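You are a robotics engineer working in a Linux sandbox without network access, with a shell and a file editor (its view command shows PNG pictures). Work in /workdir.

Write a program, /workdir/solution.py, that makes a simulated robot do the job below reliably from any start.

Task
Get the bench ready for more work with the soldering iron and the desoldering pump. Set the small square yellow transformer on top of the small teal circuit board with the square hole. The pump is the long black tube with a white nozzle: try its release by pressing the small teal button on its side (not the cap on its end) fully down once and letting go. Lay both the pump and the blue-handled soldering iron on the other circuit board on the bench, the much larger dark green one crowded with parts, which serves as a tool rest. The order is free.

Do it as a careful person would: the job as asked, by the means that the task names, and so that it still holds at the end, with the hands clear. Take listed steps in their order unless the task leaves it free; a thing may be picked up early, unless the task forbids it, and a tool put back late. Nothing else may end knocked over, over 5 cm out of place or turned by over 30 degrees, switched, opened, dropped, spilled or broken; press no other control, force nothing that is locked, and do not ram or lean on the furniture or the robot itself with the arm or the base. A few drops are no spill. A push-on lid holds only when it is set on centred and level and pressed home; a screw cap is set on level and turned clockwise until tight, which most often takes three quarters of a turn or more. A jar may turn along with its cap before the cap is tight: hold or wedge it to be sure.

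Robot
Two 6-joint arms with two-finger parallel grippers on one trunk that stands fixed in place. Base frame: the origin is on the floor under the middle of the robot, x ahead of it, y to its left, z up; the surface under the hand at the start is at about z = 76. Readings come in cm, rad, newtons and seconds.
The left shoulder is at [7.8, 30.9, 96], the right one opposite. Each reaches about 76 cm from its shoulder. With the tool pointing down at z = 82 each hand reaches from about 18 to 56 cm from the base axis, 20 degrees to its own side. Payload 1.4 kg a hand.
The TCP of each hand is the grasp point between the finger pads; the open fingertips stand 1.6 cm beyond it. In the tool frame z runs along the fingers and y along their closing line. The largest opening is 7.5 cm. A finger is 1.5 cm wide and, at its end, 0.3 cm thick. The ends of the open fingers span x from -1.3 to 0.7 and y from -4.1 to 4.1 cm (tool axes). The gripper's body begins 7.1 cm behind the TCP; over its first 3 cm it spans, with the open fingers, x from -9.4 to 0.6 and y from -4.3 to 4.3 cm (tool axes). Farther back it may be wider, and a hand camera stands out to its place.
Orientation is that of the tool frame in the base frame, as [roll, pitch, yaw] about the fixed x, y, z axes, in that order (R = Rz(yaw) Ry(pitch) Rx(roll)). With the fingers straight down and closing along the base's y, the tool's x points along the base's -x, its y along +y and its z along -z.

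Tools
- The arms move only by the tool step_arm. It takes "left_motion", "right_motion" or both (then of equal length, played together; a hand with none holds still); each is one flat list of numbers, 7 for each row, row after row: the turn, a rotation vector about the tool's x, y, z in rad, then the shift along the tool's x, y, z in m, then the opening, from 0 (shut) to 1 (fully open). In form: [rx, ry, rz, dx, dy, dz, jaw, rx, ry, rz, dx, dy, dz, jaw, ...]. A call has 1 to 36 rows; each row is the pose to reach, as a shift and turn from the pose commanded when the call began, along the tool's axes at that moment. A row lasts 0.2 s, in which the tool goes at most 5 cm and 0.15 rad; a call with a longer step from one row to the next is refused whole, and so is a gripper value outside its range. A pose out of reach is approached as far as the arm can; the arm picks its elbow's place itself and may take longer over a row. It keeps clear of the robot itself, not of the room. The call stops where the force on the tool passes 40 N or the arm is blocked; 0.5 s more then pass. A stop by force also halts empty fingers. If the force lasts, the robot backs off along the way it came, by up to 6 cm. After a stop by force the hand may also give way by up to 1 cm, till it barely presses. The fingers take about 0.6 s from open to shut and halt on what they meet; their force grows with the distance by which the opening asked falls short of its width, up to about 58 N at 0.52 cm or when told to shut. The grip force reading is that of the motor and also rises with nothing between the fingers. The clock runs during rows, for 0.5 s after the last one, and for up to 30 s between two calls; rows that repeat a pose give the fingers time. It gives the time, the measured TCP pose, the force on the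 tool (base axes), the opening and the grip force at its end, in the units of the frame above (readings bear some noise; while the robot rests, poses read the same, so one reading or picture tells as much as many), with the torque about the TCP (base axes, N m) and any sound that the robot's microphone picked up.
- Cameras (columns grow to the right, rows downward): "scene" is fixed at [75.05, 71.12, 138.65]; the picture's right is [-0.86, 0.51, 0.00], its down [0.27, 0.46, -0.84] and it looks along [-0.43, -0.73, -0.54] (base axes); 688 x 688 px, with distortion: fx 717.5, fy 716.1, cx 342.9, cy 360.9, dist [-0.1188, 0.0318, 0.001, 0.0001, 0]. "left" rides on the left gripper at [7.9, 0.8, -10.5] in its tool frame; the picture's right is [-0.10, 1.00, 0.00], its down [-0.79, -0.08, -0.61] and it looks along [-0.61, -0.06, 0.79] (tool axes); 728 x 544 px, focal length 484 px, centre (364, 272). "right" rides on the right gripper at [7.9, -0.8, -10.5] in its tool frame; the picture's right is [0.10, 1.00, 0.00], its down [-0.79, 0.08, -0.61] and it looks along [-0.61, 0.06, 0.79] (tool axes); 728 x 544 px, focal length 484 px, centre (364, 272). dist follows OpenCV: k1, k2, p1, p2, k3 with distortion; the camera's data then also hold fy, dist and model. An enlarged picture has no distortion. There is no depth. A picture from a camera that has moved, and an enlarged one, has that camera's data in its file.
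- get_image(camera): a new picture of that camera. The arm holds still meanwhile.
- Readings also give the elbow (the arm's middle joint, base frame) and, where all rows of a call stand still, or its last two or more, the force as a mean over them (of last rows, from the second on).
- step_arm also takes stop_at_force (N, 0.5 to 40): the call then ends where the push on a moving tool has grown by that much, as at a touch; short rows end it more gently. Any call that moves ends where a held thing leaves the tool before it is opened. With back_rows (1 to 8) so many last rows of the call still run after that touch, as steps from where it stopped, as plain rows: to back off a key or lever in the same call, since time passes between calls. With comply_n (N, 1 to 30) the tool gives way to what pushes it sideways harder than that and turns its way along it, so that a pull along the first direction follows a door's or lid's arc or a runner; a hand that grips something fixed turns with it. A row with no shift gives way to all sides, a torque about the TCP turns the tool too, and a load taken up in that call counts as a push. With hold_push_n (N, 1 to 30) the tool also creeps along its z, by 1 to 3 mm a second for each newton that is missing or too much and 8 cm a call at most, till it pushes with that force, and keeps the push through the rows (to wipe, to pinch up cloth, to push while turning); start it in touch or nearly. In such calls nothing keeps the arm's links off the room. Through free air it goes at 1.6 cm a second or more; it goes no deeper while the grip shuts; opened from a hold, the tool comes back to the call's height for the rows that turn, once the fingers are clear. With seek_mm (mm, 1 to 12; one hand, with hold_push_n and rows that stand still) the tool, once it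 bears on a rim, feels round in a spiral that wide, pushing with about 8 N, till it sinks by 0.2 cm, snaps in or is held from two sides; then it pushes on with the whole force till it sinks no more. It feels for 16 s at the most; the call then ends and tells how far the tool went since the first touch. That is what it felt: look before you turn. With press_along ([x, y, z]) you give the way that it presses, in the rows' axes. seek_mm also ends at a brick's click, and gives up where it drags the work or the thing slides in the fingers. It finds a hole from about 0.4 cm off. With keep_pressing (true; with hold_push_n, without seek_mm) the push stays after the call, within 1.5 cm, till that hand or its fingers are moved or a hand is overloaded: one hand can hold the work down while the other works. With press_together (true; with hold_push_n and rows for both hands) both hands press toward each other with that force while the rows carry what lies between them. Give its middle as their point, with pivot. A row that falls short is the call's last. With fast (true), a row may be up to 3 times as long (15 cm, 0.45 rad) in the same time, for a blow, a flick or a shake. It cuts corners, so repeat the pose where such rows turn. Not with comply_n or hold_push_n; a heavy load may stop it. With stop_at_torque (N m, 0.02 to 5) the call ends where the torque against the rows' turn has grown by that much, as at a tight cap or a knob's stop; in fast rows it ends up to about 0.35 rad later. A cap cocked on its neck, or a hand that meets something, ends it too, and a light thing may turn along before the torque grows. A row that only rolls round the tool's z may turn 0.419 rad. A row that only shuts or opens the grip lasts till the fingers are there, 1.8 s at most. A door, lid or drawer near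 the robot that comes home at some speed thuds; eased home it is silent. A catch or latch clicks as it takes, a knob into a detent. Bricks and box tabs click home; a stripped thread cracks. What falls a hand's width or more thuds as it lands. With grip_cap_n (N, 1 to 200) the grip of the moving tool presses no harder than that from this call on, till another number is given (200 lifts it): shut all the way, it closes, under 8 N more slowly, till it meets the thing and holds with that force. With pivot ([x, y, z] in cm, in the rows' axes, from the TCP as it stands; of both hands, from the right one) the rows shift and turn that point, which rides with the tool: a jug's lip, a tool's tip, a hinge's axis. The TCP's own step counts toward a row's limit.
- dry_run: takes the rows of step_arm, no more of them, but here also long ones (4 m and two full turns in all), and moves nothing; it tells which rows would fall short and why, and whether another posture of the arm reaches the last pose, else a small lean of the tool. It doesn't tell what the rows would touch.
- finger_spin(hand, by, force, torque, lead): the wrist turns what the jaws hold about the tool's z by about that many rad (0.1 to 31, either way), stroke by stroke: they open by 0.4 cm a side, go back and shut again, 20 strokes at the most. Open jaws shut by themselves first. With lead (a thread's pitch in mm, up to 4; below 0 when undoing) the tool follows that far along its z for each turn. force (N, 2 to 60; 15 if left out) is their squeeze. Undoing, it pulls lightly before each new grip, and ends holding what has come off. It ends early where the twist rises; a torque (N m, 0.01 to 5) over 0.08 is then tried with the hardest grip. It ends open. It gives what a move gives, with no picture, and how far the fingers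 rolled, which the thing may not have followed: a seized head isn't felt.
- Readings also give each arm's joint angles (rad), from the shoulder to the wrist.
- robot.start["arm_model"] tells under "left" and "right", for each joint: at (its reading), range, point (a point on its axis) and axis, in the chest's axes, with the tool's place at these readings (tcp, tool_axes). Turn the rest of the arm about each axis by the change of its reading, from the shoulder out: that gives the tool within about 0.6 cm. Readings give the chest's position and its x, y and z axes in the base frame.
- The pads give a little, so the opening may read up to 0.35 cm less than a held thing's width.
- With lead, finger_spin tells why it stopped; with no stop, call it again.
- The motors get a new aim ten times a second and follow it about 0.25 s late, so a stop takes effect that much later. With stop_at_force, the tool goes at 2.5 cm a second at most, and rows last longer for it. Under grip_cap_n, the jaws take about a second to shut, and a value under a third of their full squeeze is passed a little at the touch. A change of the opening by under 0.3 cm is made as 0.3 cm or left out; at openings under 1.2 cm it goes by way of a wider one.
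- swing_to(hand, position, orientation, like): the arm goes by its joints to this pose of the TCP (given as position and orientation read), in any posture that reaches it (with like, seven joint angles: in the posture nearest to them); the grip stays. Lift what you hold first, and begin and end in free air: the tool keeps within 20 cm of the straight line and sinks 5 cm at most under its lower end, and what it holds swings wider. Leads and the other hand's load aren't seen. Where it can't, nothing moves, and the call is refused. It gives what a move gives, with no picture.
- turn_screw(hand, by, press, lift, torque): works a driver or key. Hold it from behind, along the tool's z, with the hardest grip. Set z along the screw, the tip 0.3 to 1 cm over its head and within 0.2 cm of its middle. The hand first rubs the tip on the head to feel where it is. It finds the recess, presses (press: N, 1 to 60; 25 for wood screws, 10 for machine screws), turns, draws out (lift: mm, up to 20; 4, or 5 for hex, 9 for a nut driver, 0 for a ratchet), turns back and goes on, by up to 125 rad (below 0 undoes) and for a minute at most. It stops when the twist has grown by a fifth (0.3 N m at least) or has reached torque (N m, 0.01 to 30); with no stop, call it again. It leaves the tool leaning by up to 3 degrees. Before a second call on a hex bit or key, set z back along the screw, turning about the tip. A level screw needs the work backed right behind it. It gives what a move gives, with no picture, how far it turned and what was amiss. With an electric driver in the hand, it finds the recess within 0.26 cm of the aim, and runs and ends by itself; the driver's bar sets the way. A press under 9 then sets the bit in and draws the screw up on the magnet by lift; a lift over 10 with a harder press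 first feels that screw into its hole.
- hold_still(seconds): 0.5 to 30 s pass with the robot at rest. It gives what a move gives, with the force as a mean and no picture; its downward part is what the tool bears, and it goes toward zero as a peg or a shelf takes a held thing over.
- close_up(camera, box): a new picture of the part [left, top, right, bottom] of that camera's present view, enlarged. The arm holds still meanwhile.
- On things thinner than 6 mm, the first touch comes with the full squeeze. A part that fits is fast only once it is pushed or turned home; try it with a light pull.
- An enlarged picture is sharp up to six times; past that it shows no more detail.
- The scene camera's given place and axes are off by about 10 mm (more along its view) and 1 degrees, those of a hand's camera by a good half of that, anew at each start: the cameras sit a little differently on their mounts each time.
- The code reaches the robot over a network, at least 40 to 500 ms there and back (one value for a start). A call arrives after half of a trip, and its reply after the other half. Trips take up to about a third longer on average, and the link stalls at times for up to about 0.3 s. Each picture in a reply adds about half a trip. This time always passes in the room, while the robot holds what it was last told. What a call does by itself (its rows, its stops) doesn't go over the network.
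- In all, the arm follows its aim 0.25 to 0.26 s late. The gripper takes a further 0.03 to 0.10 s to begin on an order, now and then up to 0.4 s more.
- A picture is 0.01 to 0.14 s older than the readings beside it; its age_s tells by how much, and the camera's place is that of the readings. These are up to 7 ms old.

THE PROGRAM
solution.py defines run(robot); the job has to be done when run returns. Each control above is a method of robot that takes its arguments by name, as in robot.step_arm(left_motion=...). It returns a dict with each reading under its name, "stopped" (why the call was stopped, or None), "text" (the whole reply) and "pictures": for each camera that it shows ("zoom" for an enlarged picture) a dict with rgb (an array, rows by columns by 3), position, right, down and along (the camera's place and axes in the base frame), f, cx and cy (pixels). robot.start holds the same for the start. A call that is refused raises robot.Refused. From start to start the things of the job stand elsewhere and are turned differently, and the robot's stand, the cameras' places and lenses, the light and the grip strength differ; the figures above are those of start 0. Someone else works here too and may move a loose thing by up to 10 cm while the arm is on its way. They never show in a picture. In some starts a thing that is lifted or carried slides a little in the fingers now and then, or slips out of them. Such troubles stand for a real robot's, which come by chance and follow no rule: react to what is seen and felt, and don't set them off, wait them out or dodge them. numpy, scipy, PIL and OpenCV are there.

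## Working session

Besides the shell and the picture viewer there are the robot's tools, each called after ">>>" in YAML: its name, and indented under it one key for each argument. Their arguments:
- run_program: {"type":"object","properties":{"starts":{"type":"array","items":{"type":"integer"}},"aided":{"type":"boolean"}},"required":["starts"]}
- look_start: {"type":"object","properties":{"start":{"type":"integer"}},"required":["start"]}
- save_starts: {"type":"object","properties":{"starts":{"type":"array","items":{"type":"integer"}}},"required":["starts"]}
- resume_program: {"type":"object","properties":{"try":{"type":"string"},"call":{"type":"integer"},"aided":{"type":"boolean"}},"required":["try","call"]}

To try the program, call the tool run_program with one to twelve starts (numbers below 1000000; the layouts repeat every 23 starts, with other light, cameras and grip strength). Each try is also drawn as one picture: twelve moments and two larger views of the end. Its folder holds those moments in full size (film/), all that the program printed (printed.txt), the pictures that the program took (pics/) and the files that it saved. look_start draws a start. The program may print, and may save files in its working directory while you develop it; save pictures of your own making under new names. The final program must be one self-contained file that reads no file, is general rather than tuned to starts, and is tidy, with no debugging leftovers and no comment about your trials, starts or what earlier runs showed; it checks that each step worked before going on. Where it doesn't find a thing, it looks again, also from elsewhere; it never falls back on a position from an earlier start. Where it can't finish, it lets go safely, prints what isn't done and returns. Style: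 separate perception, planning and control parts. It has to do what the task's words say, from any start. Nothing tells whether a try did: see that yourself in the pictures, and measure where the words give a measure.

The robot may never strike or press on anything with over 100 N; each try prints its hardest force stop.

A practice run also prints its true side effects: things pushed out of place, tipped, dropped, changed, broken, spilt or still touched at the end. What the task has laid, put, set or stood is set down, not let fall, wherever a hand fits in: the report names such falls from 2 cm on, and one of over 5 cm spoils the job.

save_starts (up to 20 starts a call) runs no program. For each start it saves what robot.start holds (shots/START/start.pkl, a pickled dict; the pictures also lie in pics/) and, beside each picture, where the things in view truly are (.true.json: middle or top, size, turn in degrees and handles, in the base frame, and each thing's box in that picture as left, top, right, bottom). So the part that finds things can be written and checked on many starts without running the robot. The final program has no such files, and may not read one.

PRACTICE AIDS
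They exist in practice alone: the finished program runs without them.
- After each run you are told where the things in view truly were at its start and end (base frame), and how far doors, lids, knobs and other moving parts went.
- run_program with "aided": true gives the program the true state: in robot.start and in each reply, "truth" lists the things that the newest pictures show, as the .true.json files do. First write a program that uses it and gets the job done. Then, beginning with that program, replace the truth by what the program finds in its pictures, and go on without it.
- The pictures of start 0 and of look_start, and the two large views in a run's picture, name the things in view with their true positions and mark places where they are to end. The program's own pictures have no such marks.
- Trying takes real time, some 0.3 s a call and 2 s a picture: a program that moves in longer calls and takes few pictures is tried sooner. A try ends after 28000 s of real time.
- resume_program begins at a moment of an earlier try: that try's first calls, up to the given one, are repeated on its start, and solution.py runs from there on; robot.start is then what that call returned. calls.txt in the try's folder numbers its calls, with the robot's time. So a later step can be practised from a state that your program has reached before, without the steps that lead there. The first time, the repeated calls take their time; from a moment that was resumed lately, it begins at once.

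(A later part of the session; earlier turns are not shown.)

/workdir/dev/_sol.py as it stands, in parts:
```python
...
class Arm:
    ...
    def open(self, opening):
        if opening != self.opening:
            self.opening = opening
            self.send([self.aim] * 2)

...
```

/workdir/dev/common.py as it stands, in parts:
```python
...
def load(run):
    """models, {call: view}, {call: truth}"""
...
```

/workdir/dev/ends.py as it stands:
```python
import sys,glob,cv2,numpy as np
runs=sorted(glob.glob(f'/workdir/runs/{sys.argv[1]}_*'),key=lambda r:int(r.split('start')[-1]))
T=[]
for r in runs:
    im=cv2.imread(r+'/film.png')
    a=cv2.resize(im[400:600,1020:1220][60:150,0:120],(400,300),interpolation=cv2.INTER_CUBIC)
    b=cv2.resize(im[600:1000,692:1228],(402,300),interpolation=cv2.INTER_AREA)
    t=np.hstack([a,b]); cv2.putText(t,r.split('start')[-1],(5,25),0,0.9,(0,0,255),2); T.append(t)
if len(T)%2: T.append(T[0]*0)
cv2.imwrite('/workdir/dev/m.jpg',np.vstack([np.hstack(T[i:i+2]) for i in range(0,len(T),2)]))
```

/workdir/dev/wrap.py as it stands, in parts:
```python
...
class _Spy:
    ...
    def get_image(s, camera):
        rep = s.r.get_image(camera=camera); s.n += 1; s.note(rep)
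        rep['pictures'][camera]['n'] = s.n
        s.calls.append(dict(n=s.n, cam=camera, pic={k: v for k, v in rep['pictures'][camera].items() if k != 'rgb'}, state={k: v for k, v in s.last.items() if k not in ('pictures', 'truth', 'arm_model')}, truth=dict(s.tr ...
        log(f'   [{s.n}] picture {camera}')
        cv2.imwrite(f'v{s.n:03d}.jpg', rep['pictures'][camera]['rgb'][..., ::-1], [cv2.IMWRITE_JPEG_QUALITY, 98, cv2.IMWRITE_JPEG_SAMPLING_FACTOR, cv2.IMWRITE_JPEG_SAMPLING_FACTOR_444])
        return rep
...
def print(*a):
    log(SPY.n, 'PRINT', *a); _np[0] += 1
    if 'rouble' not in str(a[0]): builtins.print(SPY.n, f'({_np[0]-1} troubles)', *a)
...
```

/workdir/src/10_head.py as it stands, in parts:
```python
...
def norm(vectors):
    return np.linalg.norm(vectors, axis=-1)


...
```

View /workdir/dev/m.jpg

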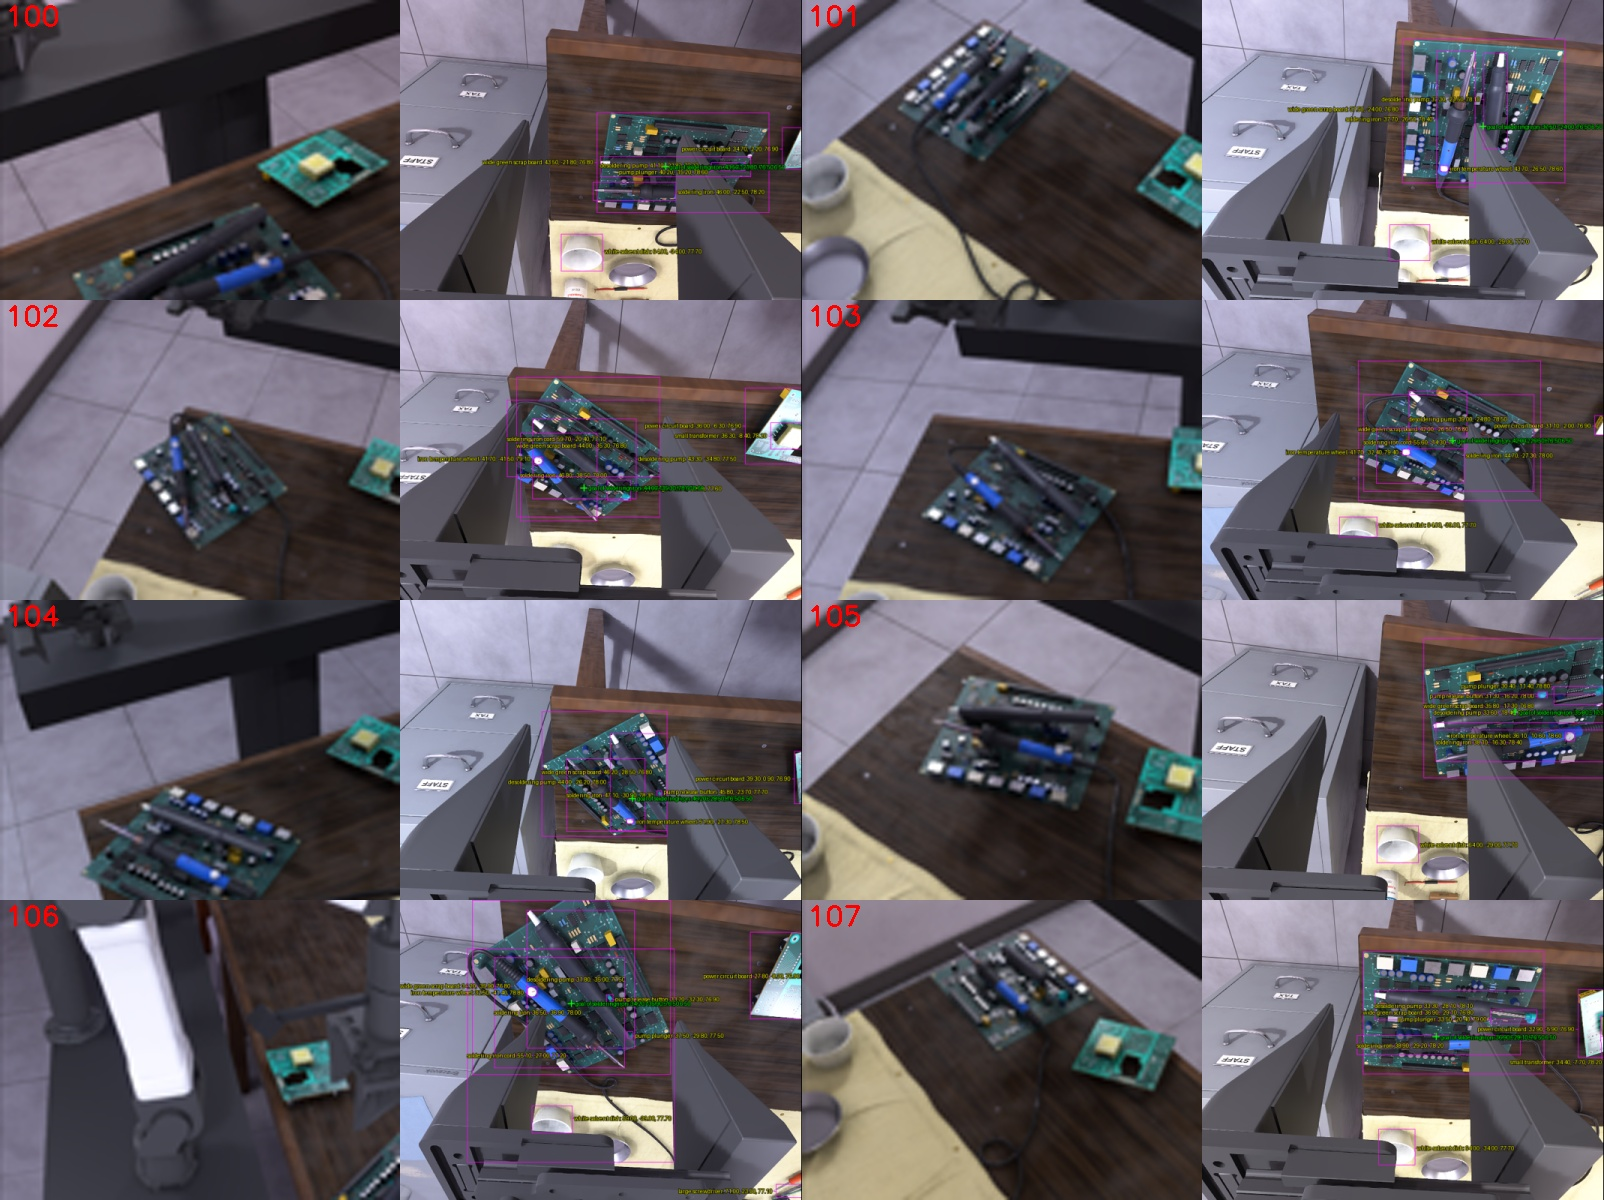

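>>> run_program:
  starts: [108,109,110,111,112,113,114,115]

```text
start 108: the program ran to its end; ended at 653 s after 343 calls; force stops 0; side effects: none; picture: runs/022_start108/film.png
truly, at the start (base frame, cm): small transformer middle [36.1, 11.2, 76.6], turned 127.0 degrees; power circuit board middle [32.8, -3.3, 76.9], turned 163.0 degrees; pump release button middle [47.2, 15.1, 77.9], slid to -0.0 (shut 0.0, open 0.2); desoldering pump middle [48.0, 12.2, 77.1], turned -90.0 degrees; wide green scrap board middle [41.7, -22.8, 76.8], turned -172.0 degrees; soldering iron middle [52.4, -3.3, 77.2], turned 0.0 degrees; iron temperature wheel middle [46.4, -3.5, 77.9], turned to 25.0 degrees (shut -125.0, open 125.0); pump plunger middle [48.0, 19.9, 77.1], slid to -0.0 (shut 0.0, open 4.0); soldering iron cord middle [61.9, 11.1, 76.7]
truly, at the end (base frame, cm): small transformer middle [26.6, -4.6, 78.2], turned 51.0 degrees; power circuit board middle [29.0, -5.0, 76.9], turned 142.0 degrees; pump release button middle [38.7, -27.7, 78.8], slid to -0.0 (shut 0.0, open 0.2); desoldering pump middle [41.1, -25.8, 78.1], turned 23.0 degrees; wide green scrap board middle [41.8, -22.8, 76.8], turned -172.0 degrees; soldering iron middle [40.0, -20.4, 77.9], turned 20.0 degrees; pump plunger middle [33.9, -28.8, 77.9], slid to -0.0 (shut 0.0, open 4.0); iron temperature wheel middle [34.3, -22.3, 78.9], turned to 25.0 degrees (shut -125.0, open 125.0); white solvent dish middle [64.0, -34.0, 77.7], turned -90.0 degrees
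truly, parts that move: pump release button slides from 0 (shut) to 2 (open) mm: -0 at the start, -0 to 2 on the way, -0 at the end; iron temperature wheel turns from -125 (shut) to 125 (open) degrees: 25 at the start, 25 to 25 on the way, 25 at the end; pump plunger slides from 0 (shut) to 40 (open) mm: -0 at the start, -0 to -0 on the way, -0 at the end; nipper handle turns from 0 (shut) to 30 (open) degrees: 29.8 at the start, 29.8 to 29.8 on the way, 29.8 at the end; bench outlet switch turns from -12 (shut) to 12 (open) degrees: -12 at the start, -12 to -12 on the way, -12 at the end
The job is done.

start 109: the program ran to its end; ended at 1082 s after 577 calls; force stops 0; side effects: none; picture: runs/022_start109/film.png
truly, at the start (base frame, cm): small transformer middle [38.7, 13.9, 76.6], turned -109.0 degrees; power circuit board middle [32.8, -5.1, 76.9], turned 135.0 degrees; pump release button middle [46.4, 10.6, 78.1], slid to -0.0 (shut 0.0, open 0.2); desoldering pump middle [47.2, 7.7, 77.1], turned -85.0 degrees; wide green scrap board middle [37.0, -30.3, 76.8], turned -71.0 degrees; soldering iron middle [63.8, -12.0, 77.1], turned -164.0 degrees; pump plunger middle [46.5, 15.4, 77.1], slid to -0.0 (shut 0.0, open 4.0); large screwdriver middle [76.0, 23.5, 77.1], turned -15.0 degrees; white solvent dish middle [64.0, -39.0, 77.7], turned -90.0 degrees; iron temperature wheel middle [69.7, -10.5, 77.6], turned to 25.0 degrees (shut -125.0, open 125.0); steel parts dish middle [72.0, -28.0, 77.0], turned -90.0 degrees; soldering iron cord middle [74.4, 5.4, 76.7]; wire nippers middle [75.8, 28.7, 76.7], turned 5.0 degrees; nipper handle middle [76.5, 24.0, 77.8], turned to 29.8 degrees (shut 0.0, open 30.0)
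truly, at the end (base frame, cm): small transformer middle [31.4, -3.8, 78.2], turned -133.0 degrees; power circuit board middle [32.8, -5.1, 76.9], turned 135.0 degrees; pump release button middle [32.2, -26.4, 77.8], slid to -0.0 (shut 0.0, open 0.2); desoldering pump middle [32.6, -29.5, 78.3], turned -101.0 degrees; wide green scrap board middle [37.0, -30.3, 76.8], turned -71.0 degrees; soldering iron middle [37.9, -30.5, 77.6], turned -102.0 degrees; pump plunger middle [34.2, -21.9, 78.5], slid to -0.0 (shut 0.0, open 4.0); iron temperature wheel middle [39.2, -24.6, 78.0], turned to 25.0 degrees (shut -125.0, open 125.0); white solvent dish middle [64.0, -39.0, 77.7], turned -90.0 degrees; large screwdriver middle [76.0, 23.5, 77.1], turned -15.0 degrees
truly, parts that move: pump release button slides from 0 (shut) to 2 (open) mm: -0 at the start, -0 to 2 on the way, -0 at the end; pump plunger slides from 0 (shut) to 40 (open) mm: -0 at the start, -0 to -0 on the way, -0 at the end; iron temperature wheel turns from -125 (shut) to 125 (open) degrees: 25 at the start, 25 to 25 on the way, 25 at the end; nipper handle turns from 0 (shut) to 30 (open) degrees: 29.8 at the start, 29.8 to 29.8 on the way, 29.8 at the end; bench outlet switch turns from -12 (shut) to 12 (open) degrees: -12 at the start, -12 to -12 on the way, -12 at the end
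Trouble: the right arm stopped: stopped in row 4 (right hand): the held thing left the tool; the commanded pose is now the measured one
Trouble: the right arm stopped: stopped in row 2 (right hand): the held thing left the tool; the commanded pose is now the measured one
Trouble: the right arm stopped: stopped in row 8 (right hand): the held thing left the tool; the commanded pose is now the measured one
The job is done.

start 110: the program ran to its end; ended at 810 s after 414 calls; force stops 0; side effects: none; picture: runs/022_start110/film.png
truly, at the start (base frame, cm): small transformer middle [36.8, 12.9, 76.6], turned 25.0 degrees; power circuit board middle [37.1, -7.1, 76.9], turned 128.0 degrees; pump release button middle [50.7, 11.0, 78.1], slid to -0.0 (shut 0.0, open 0.2); desoldering pump middle [52.5, 8.6, 77.1], turned -65.0 degrees; wide green scrap board middle [51.5, -31.5, 76.8], turned -78.0 degrees; soldering iron middle [61.9, -7.3, 77.3], turned 174.0 degrees; pump plunger middle [49.2, 15.6, 77.1], slid to -0.0 (shut 0.0, open 4.0); large screwdriver middle [81.0, 28.5, 77.1], turned -15.0 degrees; iron temperature wheel middle [67.8, -8.0, 78.2], turned to 25.0 degrees (shut -125.0, open 125.0); soldering iron cord middle [72.3, -1.9, 76.9]
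truly, at the end (base frame, cm): small transformer middle [35.1, -6.3, 78.2], turned 39.0 degrees; power circuit board middle [37.0, -7.0, 76.9], turned 128.0 degrees; pump release button middle [50.2, -34.8, 77.7], slid to -0.0 (shut 0.0, open 0.2); desoldering pump middle [48.3, -32.3, 78.0], turned 106.0 degrees; wide green scrap board middle [51.7, -31.6, 76.8], turned -79.0 degrees; soldering iron middle [53.8, -31.0, 78.2], turned -79.0 degrees; pump plunger middle [50.4, -39.7, 77.0], slid to -0.0 (shut 0.0, open 4.0); iron temperature wheel middle [52.9, -25.0, 78.1], turned to 25.0 degrees (shut -125.0, open 125.0)
truly, parts that move: pump release button slides from 0 (shut) to 2 (open) mm: -0 at the start, -0 to 2 on the way, -0 at the end; pump plunger slides from 0 (shut) to 40 (open) mm: -0 at the start, -0 to -0 on the way, -0 at the end; iron temperature wheel turns from -125 (shut) to 125 (open) degrees: 25 at the start, 25 to 25 on the way, 25 at the end; nipper handle turns from 0 (shut) to 30 (open) degrees: 29.8 at the start, 29.8 to 29.8 on the way, 29.8 at the end; bench outlet switch turns from -12 (shut) to 12 (open) degrees: -12 at the start, -12 to -12 on the way, -12 at the end
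Trouble: the right arm stopped: stopped in row 4 (right hand): the held thing left the tool; the commanded pose is now the measured one
The job is done.

start 111: the program ran to its end; ended at 578 s after 334 calls; force stops 0; side effects: none; picture: runs/022_start111/film.png
truly, at the start (base frame, cm): small transformer middle [29.3, 20.1, 76.6], turned 90.0 degrees; power circuit board middle [26.6, -1.1, 76.9], turned 171.0 degrees; pump release button middle [36.2, 13.8, 78.1], slid to -0.0 (shut 0.0, open 0.2); desoldering pump middle [36.9, 10.9, 77.1], turned -87.0 degrees; wide green scrap board middle [41.9, -29.5, 76.8], turned 72.0 degrees; soldering iron middle [42.7, 1.7, 77.1], turned 99.0 degrees; iron temperature wheel middle [43.4, -4.3, 77.6], turned to 25.0 degrees (shut -125.0, open 125.0); pump plunger middle [36.5, 18.6, 77.1], slid to -0.0 (shut 0.0, open 4.0); white solvent dish middle [59.0, -34.0, 77.7], turned -90.0 degrees; soldering iron cord middle [61.3, 2.4, 76.7]; steel parts dish middle [67.0, -23.0, 77.0], turned -90.0 degrees; large screwdriver middle [71.0, 28.5, 77.1], turned -15.0 degrees
truly, at the end (base frame, cm): small transformer middle [24.3, -1.3, 78.2], turned 82.0 degrees; power circuit board middle [26.6, -1.1, 76.9], turned 171.0 degrees; pump release button middle [38.9, -26.4, 78.0], slid to -0.0 (shut 0.0, open 0.2); desoldering pump middle [39.3, -29.5, 78.0], turned -102.0 degrees; wide green scrap board middle [41.9, -29.5, 76.8], turned 72.0 degrees; soldering iron middle [44.2, -30.1, 78.4], turned -107.0 degrees; pump plunger middle [41.0, -22.0, 78.7], slid to -0.0 (shut 0.0, open 4.0); iron temperature wheel middle [46.3, -24.4, 78.5], turned to 25.0 degrees (shut -125.0, open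 125.0); white solvent dish middle [59.0, -34.0, 77.7], turned -90.0 degrees
truly, parts that move: pump release button slides from 0 (shut) to 2 (open) mm: -0 at the start, -0 to 2 on the way, -0 at the end; iron temperature wheel turns from -125 (shut) to 125 (open) degrees: 25 at the start, 25 to 25 on the way, 25 at the end; pump plunger slides from 0 (shut) to 40 (open) mm: -0 at the start, -0 to -0 on the way, -0 at the end; nipper handle turns from 0 (shut) to 30 (open) degrees: 29.8 at the start, 29.8 to 29.8 on the way, 29.8 at the end; tweezer leaf turns from 0 (shut) to 3 (open) degrees: 3.2 at the start, 3.2 to 3.2 on the way, 3.2 at the end; bench outlet switch turns from -12 (shut) to 12 (open) degrees: -12 at the start, -12 to -12 on the way, -12 at the end
The job is done.

start 112: the program ran to its end; ended at 585 s after 331 calls; force stops 0; side effects: none; picture: runs/022_start112/film.png
truly, at the start (base frame, cm): small transformer middle [40.1, 27.0, 76.6], turned -155.0 degrees; power circuit board middle [32.1, 6.7, 76.9], turned -48.0 degrees; pump release button middle [51.0, 26.3, 78.1], slid to -0.0 (shut 0.0, open 0.2); desoldering pump middle [51.4, 23.4, 77.1], turned -94.0 degrees; wide green scrap board middle [45.6, -21.4, 76.8], turned -87.0 degrees; soldering iron middle [57.3, -0.5, 77.1], turned -179.0 degrees; pump plunger middle [51.8, 31.1, 77.1], slid to -0.0 (shut 0.0, open 4.0); iron temperature wheel middle [63.3, -0.6, 77.6], turned to 25.0 degrees (shut -125.0, open 125.0); large screwdriver middle [76.0, 33.5, 77.1], turned -15.0 degrees; soldering iron cord middle [72.7, 14.3, 76.7]
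truly, at the end (base frame, cm): small transformer middle [34.2, 5.8, 78.2], turned -138.0 degrees; power circuit board middle [32.1, 6.7, 76.9], turned -48.0 degrees; pump release button middle [41.4, -19.4, 77.6], slid to -0.0 (shut 0.0, open 0.2); desoldering pump middle [42.4, -22.3, 78.0], turned -91.0 degrees; wide green scrap board middle [45.6, -21.4, 76.8], turned -87.0 degrees; soldering iron middle [48.3, -21.4, 78.3], turned -90.0 degrees; pump plunger middle [42.4, -14.6, 78.6], slid to -0.0 (shut 0.0, open 4.0); iron temperature wheel middle [48.6, -15.3, 78.7], turned to 25.0 degrees (shut -125.0, open 125.0); white solvent dish middle [64.0, -29.0, 77.7], turned -90.0 degrees
truly, parts that move: pump release button slides from 0 (shut) to 2 (open) mm: -0 at the start, -0 to 2 on the way, -0 at the end; pump plunger slides from 0 (shut) to 40 (open) mm: -0 at the start, -0 to -0 on the way, -0 at the end; iron temperature wheel turns from -125 (shut) to 125 (open) degrees: 25 at the start, 25 to 25 on the way, 25 at the end; nipper handle turns from 0 (shut) to 30 (open) degrees: 29.8 at the start, 29.8 to 29.8 on the way, 29.8 at the end; bench outlet switch turns from -12 (shut) to 12 (open) degrees: -12 at the start, -12 to -12 on the way, -12 at the end
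The job is done.

start 113: the program ran to its end; ended at 598 s after 333 calls; force stops 0; side effects: none; picture: runs/022_start113/film.png
truly, at the start (base frame, cm): small transformer middle [28.0, 27.3, 76.6], turned -111.0 degrees; power circuit board middle [33.1, 9.1, 76.9], turned -108.0 degrees; pump release button middle [44.7, 17.4, 77.9], slid to -0.0 (shut 0.0, open 0.2); desoldering pump middle [46.8, 15.2, 77.1], turned -63.0 degrees; wide green scrap board middle [40.6, -15.0, 76.8], turned 30.0 degrees; soldering iron middle [52.4, 1.7, 77.1], turned 0.0 degrees; pump plunger middle [43.3, 22.1, 77.1], slid to -0.0 (shut 0.0, open 4.0); iron temperature wheel middle [46.3, 1.5, 77.7], turned to 25.0 degrees (shut -125.0, open 125.0); soldering iron cord middle [60.2, 15.8, 76.7]; large screwdriver middle [76.0, 33.5, 77.1], turned -15.0 degrees; white solvent dish middle [64.0, -29.0, 77.7], turned -90.0 degrees; steel parts dish middle [72.0, -18.0, 77.0], turned -90.0 degrees
truly, at the end (base frame, cm): small transformer middle [32.8, 6.7, 78.2], turned 73.0 degrees; power circuit board middle [33.1, 9.1, 76.9], turned -108.0 degrees; pump release button middle [36.9, -15.7, 77.3], slid to -0.0 (shut 0.0, open 0.2); desoldering pump middle [38.7, -13.2, 78.0], turned 33.0 degrees; wide green scrap board middle [40.6, -15.0, 76.8], turned 30.0 degrees; soldering iron middle [42.7, -18.4, 77.9], turned 30.0 degrees; iron temperature wheel middle [37.6, -21.6, 79.0], turned to 25.0 degrees (shut -125.0, open 125.0); pump plunger middle [32.3, -17.4, 77.3], slid to -0.0 (shut 0.0, open 4.0); white solvent dish middle [64.0, -29.0, 77.7], turned -90.0 degrees
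truly, parts that move: pump release button slides from 0 (shut) to 2 (open) mm: -0 at the start, -0 to 2 on the way, -0 at the end; pump plunger slides from 0 (shut) to 40 (open) mm: -0 at the start, -0 to -0 on the way, -0 at the end; iron temperature wheel turns from -125 (shut) to 125 (open) degrees: 25 at the start, 25 to 25 on the way, 25 at the end; nipper handle turns from 0 (shut) to 30 (open) degrees: 29.8 at the start, 29.8 to 29.8 on the way, 29.8 at the end; bench outlet switch turns from -12 (shut) to 12 (open) degrees: -12 at the start, -12 to -12 on the way, -12 at the end
The job is done.

start 114: the program ran to its end; ended at 621 s after 381 calls; force stops 0; side effects: none; picture: runs/022_start114/film.png
truly, at the start (base frame, cm): small transformer middle [33.6, 21.6, 76.6], turned 179.0 degrees; power circuit board middle [31.0, 11.7, 76.9], turned 78.0 degrees; pump release button middle [46.2, 17.1, 78.1], slid to -0.0 (shut 0.0, open 0.2); desoldering pump middle [45.5, 14.2, 77.1], turned -114.0 degrees; wide green scrap board middle [38.2, -21.8, 76.8], turned 19.0 degrees; soldering iron middle [54.9, -5.9, 77.3], turned 175.0 degrees; pump plunger middle [48.7, 21.3, 77.1], slid to -0.0 (shut 0.0, open 4.0); iron temperature wheel middle [60.9, -6.5, 78.1], turned to 25.0 degrees (shut -125.0, open 125.0); large screwdriver middle [76.0, 28.5, 77.1], turned -15.0 degrees; soldering iron cord middle [67.1, -0.6, 77.0]; white solvent dish middle [64.0, -34.0, 77.7], turned -90.0 degrees
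truly, at the end (base frame, cm): small transformer middle [30.9, 13.7, 78.2], turned 78.0 degrees; power circuit board middle [31.0, 11.7, 76.9], turned 77.0 degrees; pump release button middle [38.7, -17.1, 78.0], slid to -0.0 (shut 0.0, open 0.2); desoldering pump middle [36.8, -19.6, 78.2], turned -146.0 degrees; wide green scrap board middle [38.2, -21.8, 76.8], turned 19.0 degrees; soldering iron middle [39.4, -25.6, 78.1], turned -145.0 degrees; iron temperature wheel middle [44.4, -22.2, 78.6], turned to 25.0 degrees (shut -125.0, open 125.0); white solvent dish middle [64.0, -34.0, 77.7], turned -90.0 degrees; soldering iron cord middle [59.1, -11.5, 77.5]; large screwdriver middle [76.0, 28.5, 77.1], turned -15.0 degrees
truly, parts that move: pump release button slides from 0 (shut) to 2 (open) mm: -0 at the start, -0 to 2 on the way, -0 at the end; pump plunger slides from 0 (shut) to 40 (open) mm: -0 at the start, -0 to -0 on the way, -0 at the end; iron temperature wheel turns from -125 (shut) to 125 (open) degrees: 25 at the start, 25 to 25 on the way, 25 at the end; nipper handle turns from 0 (shut) to 30 (open) degrees: 29.8 at the start, 29.8 to 29.8 on the way, 29.8 at the end; bench outlet switch turns from -12 (shut) to 12 (open) degrees: -12 at the start, -12 to -12 on the way, -12 at the end
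Trouble: something holds the right hand back
The job is done.

start 115: the program ran to its end; ended at 499 s after 287 calls; force stops 0; side effects: none; picture: runs/022_start115/film.png
truly, at the start (base frame, cm): small transformer middle [38.5, 20.9, 76.6], turned 172.0 degrees; power circuit board middle [33.4, -4.3, 76.9], turned 88.0 degrees; pump release button middle [43.1, 6.1, 78.1], slid to -0.0 (shut 0.0, open 0.2); desoldering pump middle [43.8, 3.2, 77.1], turned -89.0 degrees; wide green scrap board middle [42.1, -36.6, 76.8], turned -95.0 degrees; soldering iron middle [54.3, -11.9, 77.1], turned 2.0 degrees; iron temperature wheel middle [48.3, -12.1, 77.6], turned to 25.0 degrees (shut -125.0, open 125.0); white solvent dish middle [64.0, -39.0, 77.7], turned -90.0 degrees; steel parts dish middle [72.0, -28.0, 77.0], turned -90.0 degrees; soldering iron cord middle [61.0, -1.2, 76.8]; pump plunger middle [43.6, 10.9, 77.1], slid to -0.0 (shut 0.0, open 4.0); blue bottle cap middle [80.0, -39.5, 87.1], turned -90.0 degrees; alcohol bottle middle [80.0, -39.5, 81.8], turned -90.0 degrees
truly, at the end (base frame, cm): small transformer middle [33.2, -2.5, 78.2], turned 90.0 degrees; power circuit board middle [33.4, -4.3, 76.9], turned 88.0 degrees; pump release button middle [37.6, -38.6, 76.9], slid to -0.0 (shut 0.0, open 0.2); desoldering pump middle [38.5, -35.9, 78.1], turned 86.0 degrees; wide green scrap board middle [42.3, -36.6, 76.8], turned -95.0 degrees; soldering iron middle [44.4, -36.6, 78.2], turned -92.0 degrees; pump plunger middle [38.0, -43.5, 77.3], slid to -0.0 (shut 0.0, open 4.0); iron temperature wheel middle [44.3, -30.5, 78.2], turned to 25.0 degrees (shut -125.0, open 125.0); white solvent dish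 middle [64.0, -39.0, 77.7], turned -90.0 degrees
truly, parts that move: pump release button slides from 0 (shut) to 2 (open) mm: -0 at the start, -0 to 2 on the way, -0 at the end; iron temperature wheel turns from -125 (shut) to 125 (open) degrees: 25 at the start, 25 to 25 on the way, 25 at the end; pump plunger slides from 0 (shut) to 40 (open) mm: -0 at the start, -0 to -0 on the way, -0 at the end; nipper handle turns from 0 (shut) to 30 (open) degrees: 29.8 at the start, 29.8 to 29.8 on the way, 29.8 at the end; bench outlet switch turns from -12 (shut) to 12 (open) degrees: -12 at the start, -12 to -12 on the way, -12 at the end
The job is done.
```

```bash
cd /workdir && ls runs/022_start108 runs/022_start108/film; ls runs/022_start108/pics | wc -l; ls runs/022_start108/pics | head -70 | tr '\n' ' '; sed -n 38,110p runs/022_start108/calls.txt | tr '\n' ';' | cut -c1-2500; python dev/ends.py 022
```

```text
runs/022_start108:
calls.txt
film
film.png
pics
printed.txt
solution.py

runs/022_start108/film:
00_0s.png
01_27s.png
02_52s.png
03_106s.png
04_132s.png
05_171s.png
06_216s.png
07_271s.png
08_346s.png
09_430s.png
10_536s.png
11_653s.png
212
000_left.json 000_left.png 000_right.json 000_right.png 000_scene.json 000_scene.png 006_left.json 006_left.png 008_left.json 008_left.png 010_left.json 010_left.png 013_left.json 013_left.png 016_left.json 016_left.png 018_left.json 018_left.png 021_left.json 021_left.png 023_left.json 023_left.png 026_left.json 026_left.png 028_right.json 028_right.png 031_right.json 031_right.png 033_right.json 033_right.png 036_right.json 036_right.png 039_right.json 039_right.png 041_right.json 041_right.png 044_right.json 044_right.png 046_right.json 046_right.png 049_right.json 049_right.png 052_left.json 052_left.png 054_left.json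 054_left.png 057_left.json 057_left.png 061_right.json 061_right.png 064_right.json 064_right.png 066_right.json 066_right.png 070_left.json 070_left.png 072_left.json 072_left.png 075_left.json 075_left.png 079_left.json 079_left.png 082_left.json 082_left.png 120_right.json 120_right.png 123_right.json 123_right.png 125_right.json 125_right.png 38 66.1 s step_arm;39 66.4 s get_image;40 99.4 s step_arm;41 99.6 s get_image;42 102.5 s step_arm;43 102.8 s get_image;44 105.7 s step_arm;45 106.0 s get_image;46 111.5 s step_arm;47 114.2 s step_arm;48 114.5 s get_image;49 117.4 s step_arm;50 117.7 s get_image;51 120.6 s step_arm;52 120.8 s get_image;53 125.1 s step_arm;54 128.5 s step_arm;55 128.7 s get_image;56 131.6 s step_arm;57 131.9 s get_image;58 134.8 s step_arm;59 135.1 s get_image;60 144.8 s step_arm;61 146.2 s step_arm;62 146.5 s get_image;63 148.0 s step_arm;64 151.0 s step_arm;65 151.3 s get_image;66 152.9 s step_arm;67 154.1 s step_arm;68 155.3 s step_arm;69 156.5 s step_arm;70 157.7 s step_arm;71 158.8 s step_arm;72 160.0 s step_arm;73 161.2 s step_arm;74 162.2 s step_arm;75 163.4 s step_arm;76 165.7 s step_arm;77 167.9 s step_arm;78 169.6 s step_arm;79 171.1 s step_arm;80 172.7 s step_arm;81 174.2 s step_arm;82 175.8 s step_arm;83 177.4 s step_arm;84 178.6 s step_arm;85 180.7 s step_arm;86 181.9 s step_arm;87 183.1 s step_arm;88 184.3 s step_arm;89 185.5 s step_arm;90 186.7 s step_arm;91 187.7 s step_arm;92 189.5 s step_arm;93 191.3 s step_arm;94 192.7 s step_arm;95 194.5 s step_arm;96 198.5 s step_arm;97 201.1 s step_arm;98 201.3 s get_image;99 204.2 s step_arm;100 204.6 s get_image;101 207.5 s step_arm;102 207.8 s get_image;103 212.0 s step_arm;104 215.8 s step_arm;105 217.6 s step_arm;106 217.9 s get_image;107 221.0 s step_arm;108 221.3 s get_image;109 224.4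 s step_arm;110 224.7 s get_image;
```

View /workdir/runs/022_start108/film.png

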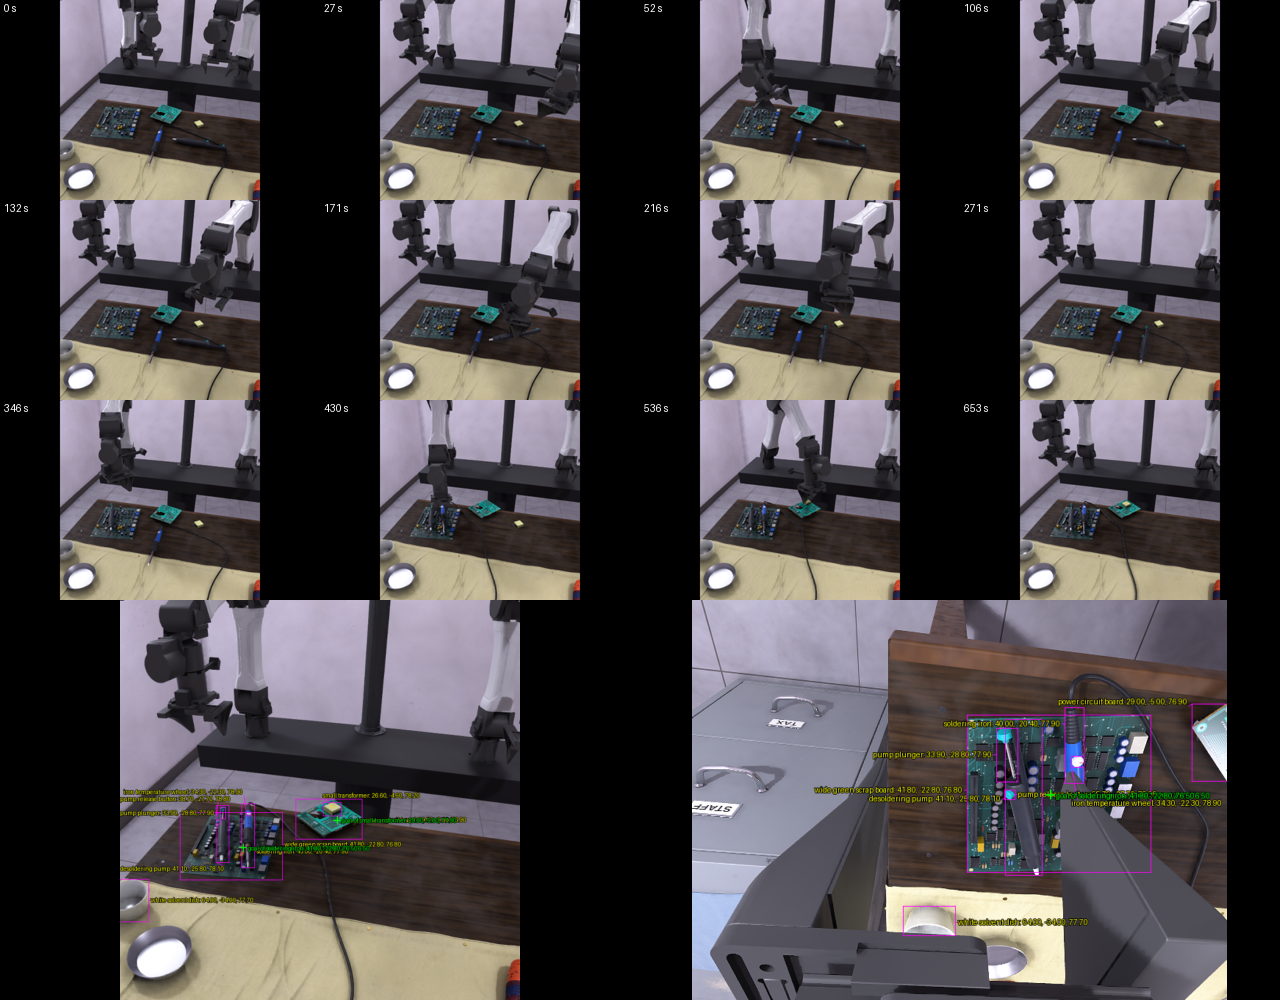

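```bash
cd /workdir/runs/022_start108 && awk '$2>335 && $2<450' calls.txt | awk '{printf "%s:%d%s ", $1,$2,($4=="get_image"?"*":"")}'; echo; ls pics/*.png | sed 's/pics.//' | tr '\n' ' '; python - <<'E'
import cv2,numpy as np
a=[cv2.imread(f'film/{n}.png') for n in ('08_346s','09_430s')]
print(a[0].shape)
cv2.imwrite('/workdir/dev/m.jpg',np.hstack([cv2.resize(x[300:560,120:520],None,fx=2,fy=2,interpolation=cv2.INTER_CUBIC) for x in a]))
E
```

```text
172:335 173:336 174:337 175:339 176:340 177:342 178:346 179:347 180:347* 181:350 182:350* 183:353 184:354* 185:359 186:359* 187:362 188:363* 189:366 190:366* 191:372 192:372* 193:375 194:376* 195:379 196:379* 197:384 198:384* 199:387 200:388* 201:391 202:391* 203:397 204:399 205:399* 206:401 207:404 208:404* 209:406 210:407 211:408 212:409 213:411 214:413 215:415 216:417 217:419 218:420 219:422 220:423 221:423* 222:425 223:426 224:427 225:429 226:430 227:431 228:432 229:434 230:435 231:437 232:440 233:442 234:442* 235:445 236:445* 237:448 238:448* 
000_left.png 000_right.png 000_scene.png 006_left.png 008_left.png 010_left.png 013_left.png 016_left.png 018_left.png 021_left.png 023_left.png 026_left.png 028_right.png 031_right.png 033_right.png 036_right.png 039_right.png 041_right.png 044_right.png 046_right.png 049_right.png 052_left.png 054_left.png 057_left.png 061_right.png 064_right.png 066_right.png 070_left.png 072_left.png 075_left.png 079_left.png 082_left.png 120_right.png 123_right.png 125_right.png 130_left.png 132_left.png 134_left.png 138_left.png 141_left.png 159_right.png 161_right.png 163_right.png 168_left.png 170_left.png 172_left.png 177_right.png 180_right.png 198_right.png 212_right.png 214_right.png 216_right.png 218_right.png 220_right.png 223_right.png 225_right.png 227_right.png 229_right.png 231_right.png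 234_right.png 236_right.png 239_right.png 242_right.png 256_right.png 270_right.png 272_right.png 274_right.png 277_right.png 279_right.png 281_right.png 283_right.png 285_right.png 287_right.png 289_right.png 292_right.png 294_right.png 297_left.png 299_left.png 301_left.png 306_right.png 309_right.png 322_right.png 336_right.png 338_right.png 340_right.png 343_right.png 345_right.png 347_right.png 349_right.png 351_right.png 353_right.png 355_right.png 357_right.png 360_right.png 362_right.png 364_right.png 366_right.png 368_right.png 370_right.png 372_right.png 374_right.png 377_right.png 379_right.png 381_right.png 383_right.png 385_right.png (400, 640, 3)
```

View /workdir/dev/m.jpg

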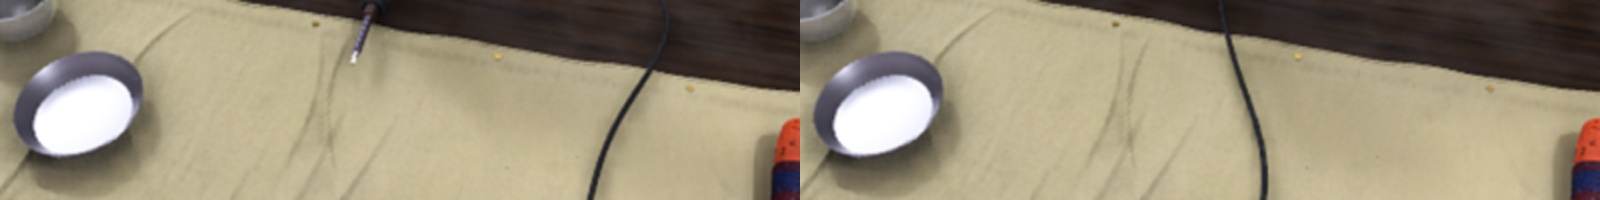

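```bash
cd /workdir/runs/022_start108 && python - <<'E'
import cv2,numpy as np
a=[cv2.resize(cv2.imread(f'film/{n}.png')[180:320,160:440],(728,364),interpolation=cv2.INTER_CUBIC) for n in ('08_346s','09_430s')]
b=[cv2.imread(f'pics/{n}_right.png') for n in ('234','236')]
cv2.imwrite('/workdir/dev/m.jpg',np.vstack([np.hstack(a),np.hstack(b)]))
E
```

```text
(no output)
```

View /workdir/dev/m.jpg

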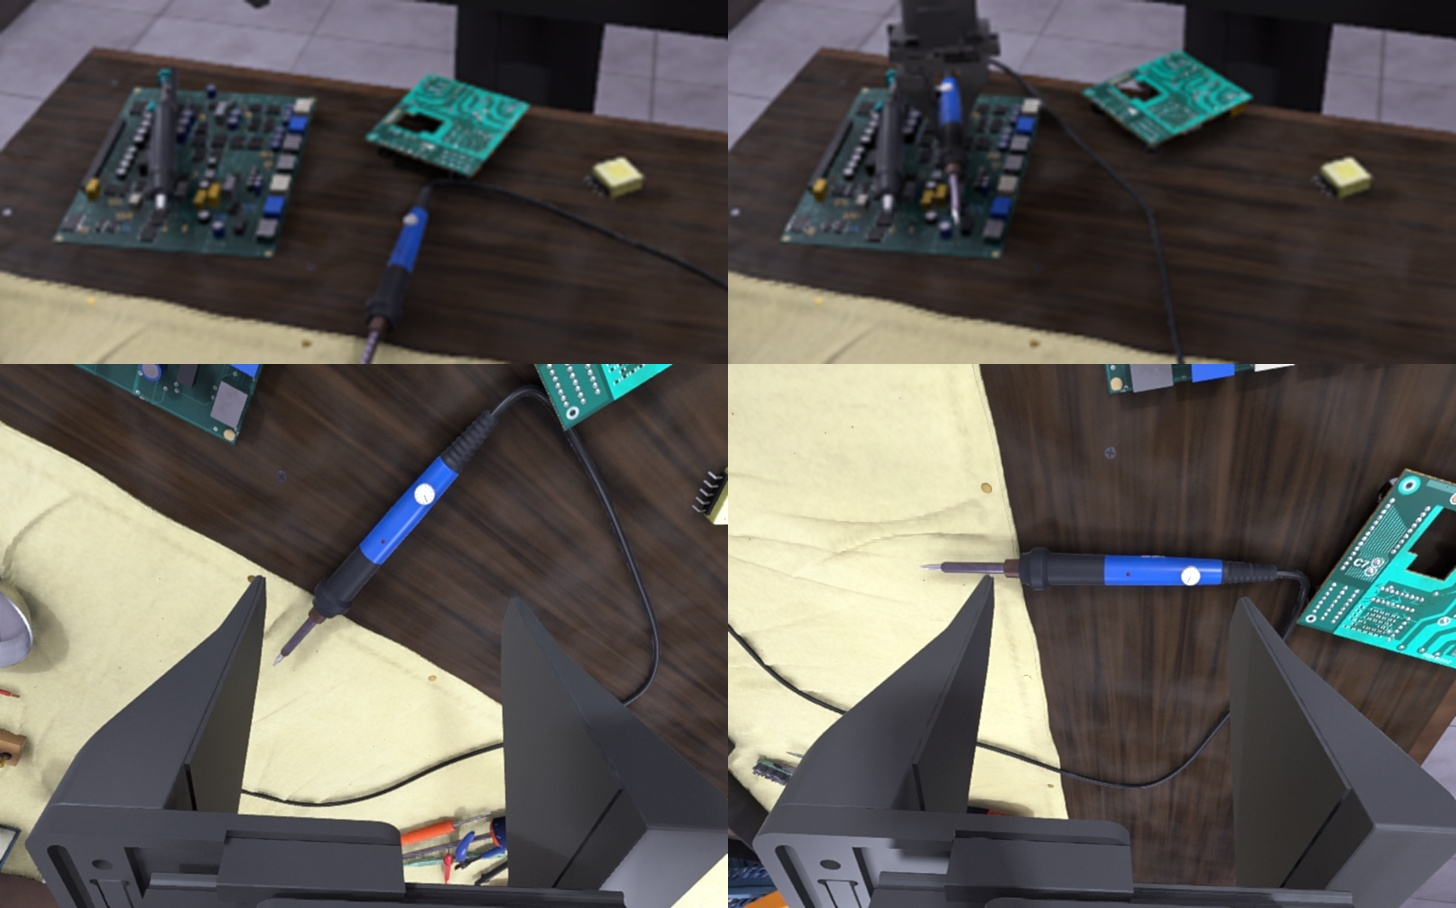

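```bash
cd /workdir/dev && cat > teal.py <<'E'
import pickle,sys,glob,numpy as np
for pat in sys.argv[1:]:
  for run in sorted(glob.glob(f'/workdir/runs/{pat}*'),key=lambda r:int(r.split('start')[-1])%23):
    try: L=pickle.load(open(run+'/log.pkl','rb'))
    except Exception: continue
    prev=None; ev=[]; first=None; irons=[]
    for c in L['calls']:
        T=c['truth']
        if 'power circuit board' not in T or 'soldering iron' not in T: continue
        p=np.array(T['power circuit board']['centre'][:2]); y=T['power circuit board']['yaw']
        if first is None: first=(p,y,T['soldering iron']['centre'],T['soldering iron']['yaw'])
        if prev is not None and (np.linalg.norm(p-prev[0])>0.45 or abs((y-prev[1]+180)%360-180)>3): ev.append(f"{c['n']}:{(p-prev[0]).round(1)}{(y-prev[1]+180)%360-180:.0f}")
        prev=(p,y)
    if ev: 
        s=int(run.split('start')[-1]); print(run.split('/')[-1],'L',s%23,'teal',first[0],'iron',first[2][:2],first[3],'->',T['soldering iron']['centre'][:2],T['soldering iron']['yaw'],'total',np.linalg.norm(p-first[0]).round(1),(y-first[1]+180)%360-180,*ev[:6])
E
./py teal.py 01 020; ls -d ../runs/01* ../runs/020* | wc -l
```

```text
010_start7 L 7 teal [35.8  7.6] iron [57.4, 1.7] 0.0 -> [45.9, -28.0] 8.0 total 1.0 -13.0 120:[0.2 0.6]1 122:[-0.4 -0.1]-5 126:[-0.3 -0.6]-4
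012_start7 L 7 teal [35.8  7.6] iron [57.4, 1.7] 0.0 -> [45.6, -27.9] 9.0 total 0.5 2.0 221:[-0.1 -0.5]2
012_start11 L 11 teal [31.7 -0.9] iron [52.4, -8.3] 0.0 -> [44.6, -27.4] 57.0 total 0.7 -6.0 72:[-0.2 -0.5]-5
80
```

```bash
cd /workdir/dev && cat > bend.py <<'E'
import pickle,sys,glob,numpy as np
def gap(p,c,yaw,size):
    a=np.radians(yaw); R=np.array([[np.cos(a),-np.sin(a)],[np.sin(a),np.cos(a)]])
    q=abs((p-c)@R)-np.array(size)/2
    return np.linalg.norm(np.maximum(q,0),axis=-1)+np.minimum(q.max(-1),0)
def path(*ps):
    P=np.vstack([np.linspace(a,b,30) for a,b in zip(ps,ps[1:])]); a=np.radians(P[:,2]); return P[:,:2]-13.5*np.c_[np.cos(a),np.sin(a)]
seen={}
for run in sorted(glob.glob('/workdir/runs/01[1-8]*')+glob.glob('/workdir/runs/020*')):
    try: L=pickle.load(open(run+'/log.pkl','rb'))
    except Exception: continue
    Ts=[c['truth'] for c in L['calls'] if all(k in c['truth'] for k in('power circuit board','soldering iron','small transformer'))]
    if Ts: seen[int(run.split('start')[-1])%23]=(Ts[0],Ts[-1])
for l,(A,B) in sorted(seen.items()):
    s=np.r_[A['soldering iron']['centre'][:2],A['soldering iron']['yaw']]; e=np.r_[B['soldering iron']['centre'][:2],B['soldering iron']['yaw']]; e[2]=s[2]+(e[2]-s[2]+180)%360-180
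    t=A['power circuit board']; g=lambda P:gap(P,np.array(t['centre'][:2]),t['yaw'],(11.5,10))
    o=[]
    for k in (0.5,1):
        m=e.copy(); m[0]+=k*(s[0]-e[0]); o.append(g(path(s,m,e)).min())
    print(l,s,e,'start %.1f end %.1f direct %.1f half %.1f full %.1f'%(g(path(s,e))[0],g(path(s,e))[-1],g(path(s,e)).min(),*o))
E
./py bend.py
```

```text
0 [ 54.3 -12.    1. ] [ 44.4 -36.2 -91. ] start 3.3 end 14.0 direct 2.8 half 3.2 full 3.3
2 [  57.3    0.5 -173. ] [ 40.4 -15.7 -96. ] start 39.2 end 13.3 direct 13.3 half 13.3 full 13.3
3 [60.6 -7.9 -2. ] [ 46.7 -29.2  24. ] start 8.9 end 25.6 direct 7.2 half 8.3 full 8.9
4 [ 65.5  -7.7 173. ] [ 45.1 -27.6 224. ] start 35.3 end 16.6 direct 16.6 half 16.6 full 16.6
5 [52.  -7.4  3. ] [ 42.4 -26.5 -91. ] start 6.9 end 13.3 direct 5.5 half 6.1 full 6.7
6 [  55.4   -6.8 -178. ] [  55.4   -6.8 -178. ] start 25.6 end 25.6 direct 25.6 half 25.6 full 25.6
7 [57.4  1.7  0. ] [57.4  1.7  0. ] start 4.1 end 4.1 direct 4.1 half 4.1 full 4.1
8 [ 58.9  -4.  176. ] [ 58.9  -4.  176. ] start 31.9 end 31.9 direct 31.9 half 31.9 full 31.9
9 [ 47.7  -4.6 143. ] [ 40.5 -19.4 172. ] start 26.2 end 30.2 direct 26.2 half 26.2 full 26.2
10 [57.3 -8.2  0. ] [57.3 -8.2  0. ] start 3.0 end 3.0 direct 3.0 half 3.0 full 3.0
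11 [52.4 -8.3  0. ] [52.3 -8.3  0. ] start 3.9 end 3.9 direct 3.9 half 3.9 full 3.9
12 [ 60.8  -6.1 168. ] [ 47.9 -30.8 217. ] start 28.5 end 25.2 direct 24.8 half 25.2 full 25.2
13 [56.4 -0.3 11. ] [ 38.8 -16.9 -72. ] start 5.5 end 3.8 direct 1.9 half 3.3 full 3.8
14 [47.   0.1 92. ] [ 36.3 -37.7  41. ] start 14.5 end 32.4 direct 12.1 half 12.9 full 13.6
15 [54.8 -5.9  6. ] [ 39.  -28.9 -89. ] start 1.6 end 5.4 direct -1.9 half 0.2 full 1.5
16 [52.4 -3.3  0. ] [ 41.  -19.1   7. ] start 0.1 end 13.2 direct -1.3 half -0.0 full 0.1
17 [  63.8  -12.  -164. ] [ 39.6 -29.8 -93. ] start 36.5 end 7.5 direct 7.5 half 7.5 full 7.5
18 [ 61.9  -7.3 174. ] [ 54.1 -30.9 286. ] start 30.7 end 11.0 direct 10.9 half 11.0 full 11.0
19 [42.7  1.7 99. ] [ 44.5 -30.4 258. ] start 14.1 end 18.8 direct 14.1 half 14.1 full 14.1
20 [  57.3   -0.5 -179. ] [ 48.3 -21.  -91. ] start 31.7 end 15.8 direct 15.8 half 15.8 full 15.8
21 [52.4  1.7  0. ] [ 42.7 -17.3  31. ] start 2.8 end 26.8 direct 2.8 half 2.8 full 2.8
22 [ 54.9  -6.  175. ] [ 37.8 -26.9 208. ] start 35.9 end 29.7 direct 29.6 half 29.7 full 29.7
```

```bash
cd /workdir && cat > solution.py <<'E'
def run(robot):
    print(robot.start["right_position"])
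    robot.get_image(camera="scene")
E
```

```text
(no output)
```

>>> resume_program:
  try: "022_start108"
  call: 216
  aided: true

```text
start 108: the program ran to its end; ended at 418 s after 1 calls; force stops 0; side effects: iron is still touched; picture: runs/023_start108/film.png
truly, at the start (base frame, cm): small transformer middle [36.1, 11.2, 76.6], turned 127.0 degrees; power circuit board middle [32.8, -3.3, 76.9], turned 163.0 degrees; pump release button middle [47.2, 15.1, 77.9], slid to -0.0 (shut 0.0, open 0.2); desoldering pump middle [48.0, 12.2, 77.1], turned -90.0 degrees; wide green scrap board middle [41.7, -22.8, 76.8], turned -172.0 degrees; soldering iron middle [52.4, -3.3, 77.2], turned 0.0 degrees; iron temperature wheel middle [46.4, -3.5, 77.9], turned to 25.0 degrees (shut -125.0, open 125.0); pump plunger middle [48.0, 19.9, 77.1], slid to -0.0 (shut 0.0, open 4.0); soldering iron cord middle [61.9, 11.1, 76.7]
truly, at the end (base frame, cm): small transformer middle [36.1, 11.2, 76.6], turned 127.0 degrees; power circuit board middle [29.3, -4.9, 77.3], turned 143.0 degrees; pump release button middle [38.6, -27.7, 78.8], slid to -0.0 (shut 0.0, open 0.2); desoldering pump middle [41.0, -25.8, 78.1], turned 23.0 degrees; wide green scrap board middle [41.7, -22.8, 76.8], turned -172.0 degrees; soldering iron middle [49.0, -7.4, 79.7], turned 5.0 degrees; iron temperature wheel middle [43.0, -8.2, 80.6], turned to 25.0 degrees (shut -125.0, open 125.0); soldering iron cord middle [61.2, 8.4, 77.1]; pump plunger middle [33.9, -28.8, 77.9], slid to -0.0 (shut 0.0, open 4.0); steel parts dish middle [72.0, -23.0, 77.0], turned -90.0 degrees; white solvent dish middle [64.0, -34.0, 77.7], turned -90.0 degrees; spliced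 stiff wire middle [82.2, -24.4, 76.3], turned -82.0 degrees; alcohol bottle middle [80.0, -34.5, 81.8], turned -90.0 degrees; test lamp middle [89.0, -19.5, 78.4], turned -85.0 degrees; large screwdriver middle [76.0, 28.5, 77.1], turned -15.0 degrees; small screwdriver middle [78.3, 24.2, 76.7], turned -18.0 degrees
truly, parts that move: pump release button slides from 0 (shut) to 2 (open) mm: -0 at the start, -0 to 2 on the way, -0 at the end; iron temperature wheel turns from -125 (shut) to 125 (open) degrees: 25 at the start, 25 to 25 on the way, 25 at the end; pump plunger slides from 0 (shut) to 40 (open) mm: -0 at the start, -0 to -0 on the way, -0 at the end; nipper handle turns from 0 (shut) to 30 (open) degrees: 29.8 at the start, 29.8 to 29.8 on the way, 29.8 at the end
[48.76, -6.96, 81.49]
```

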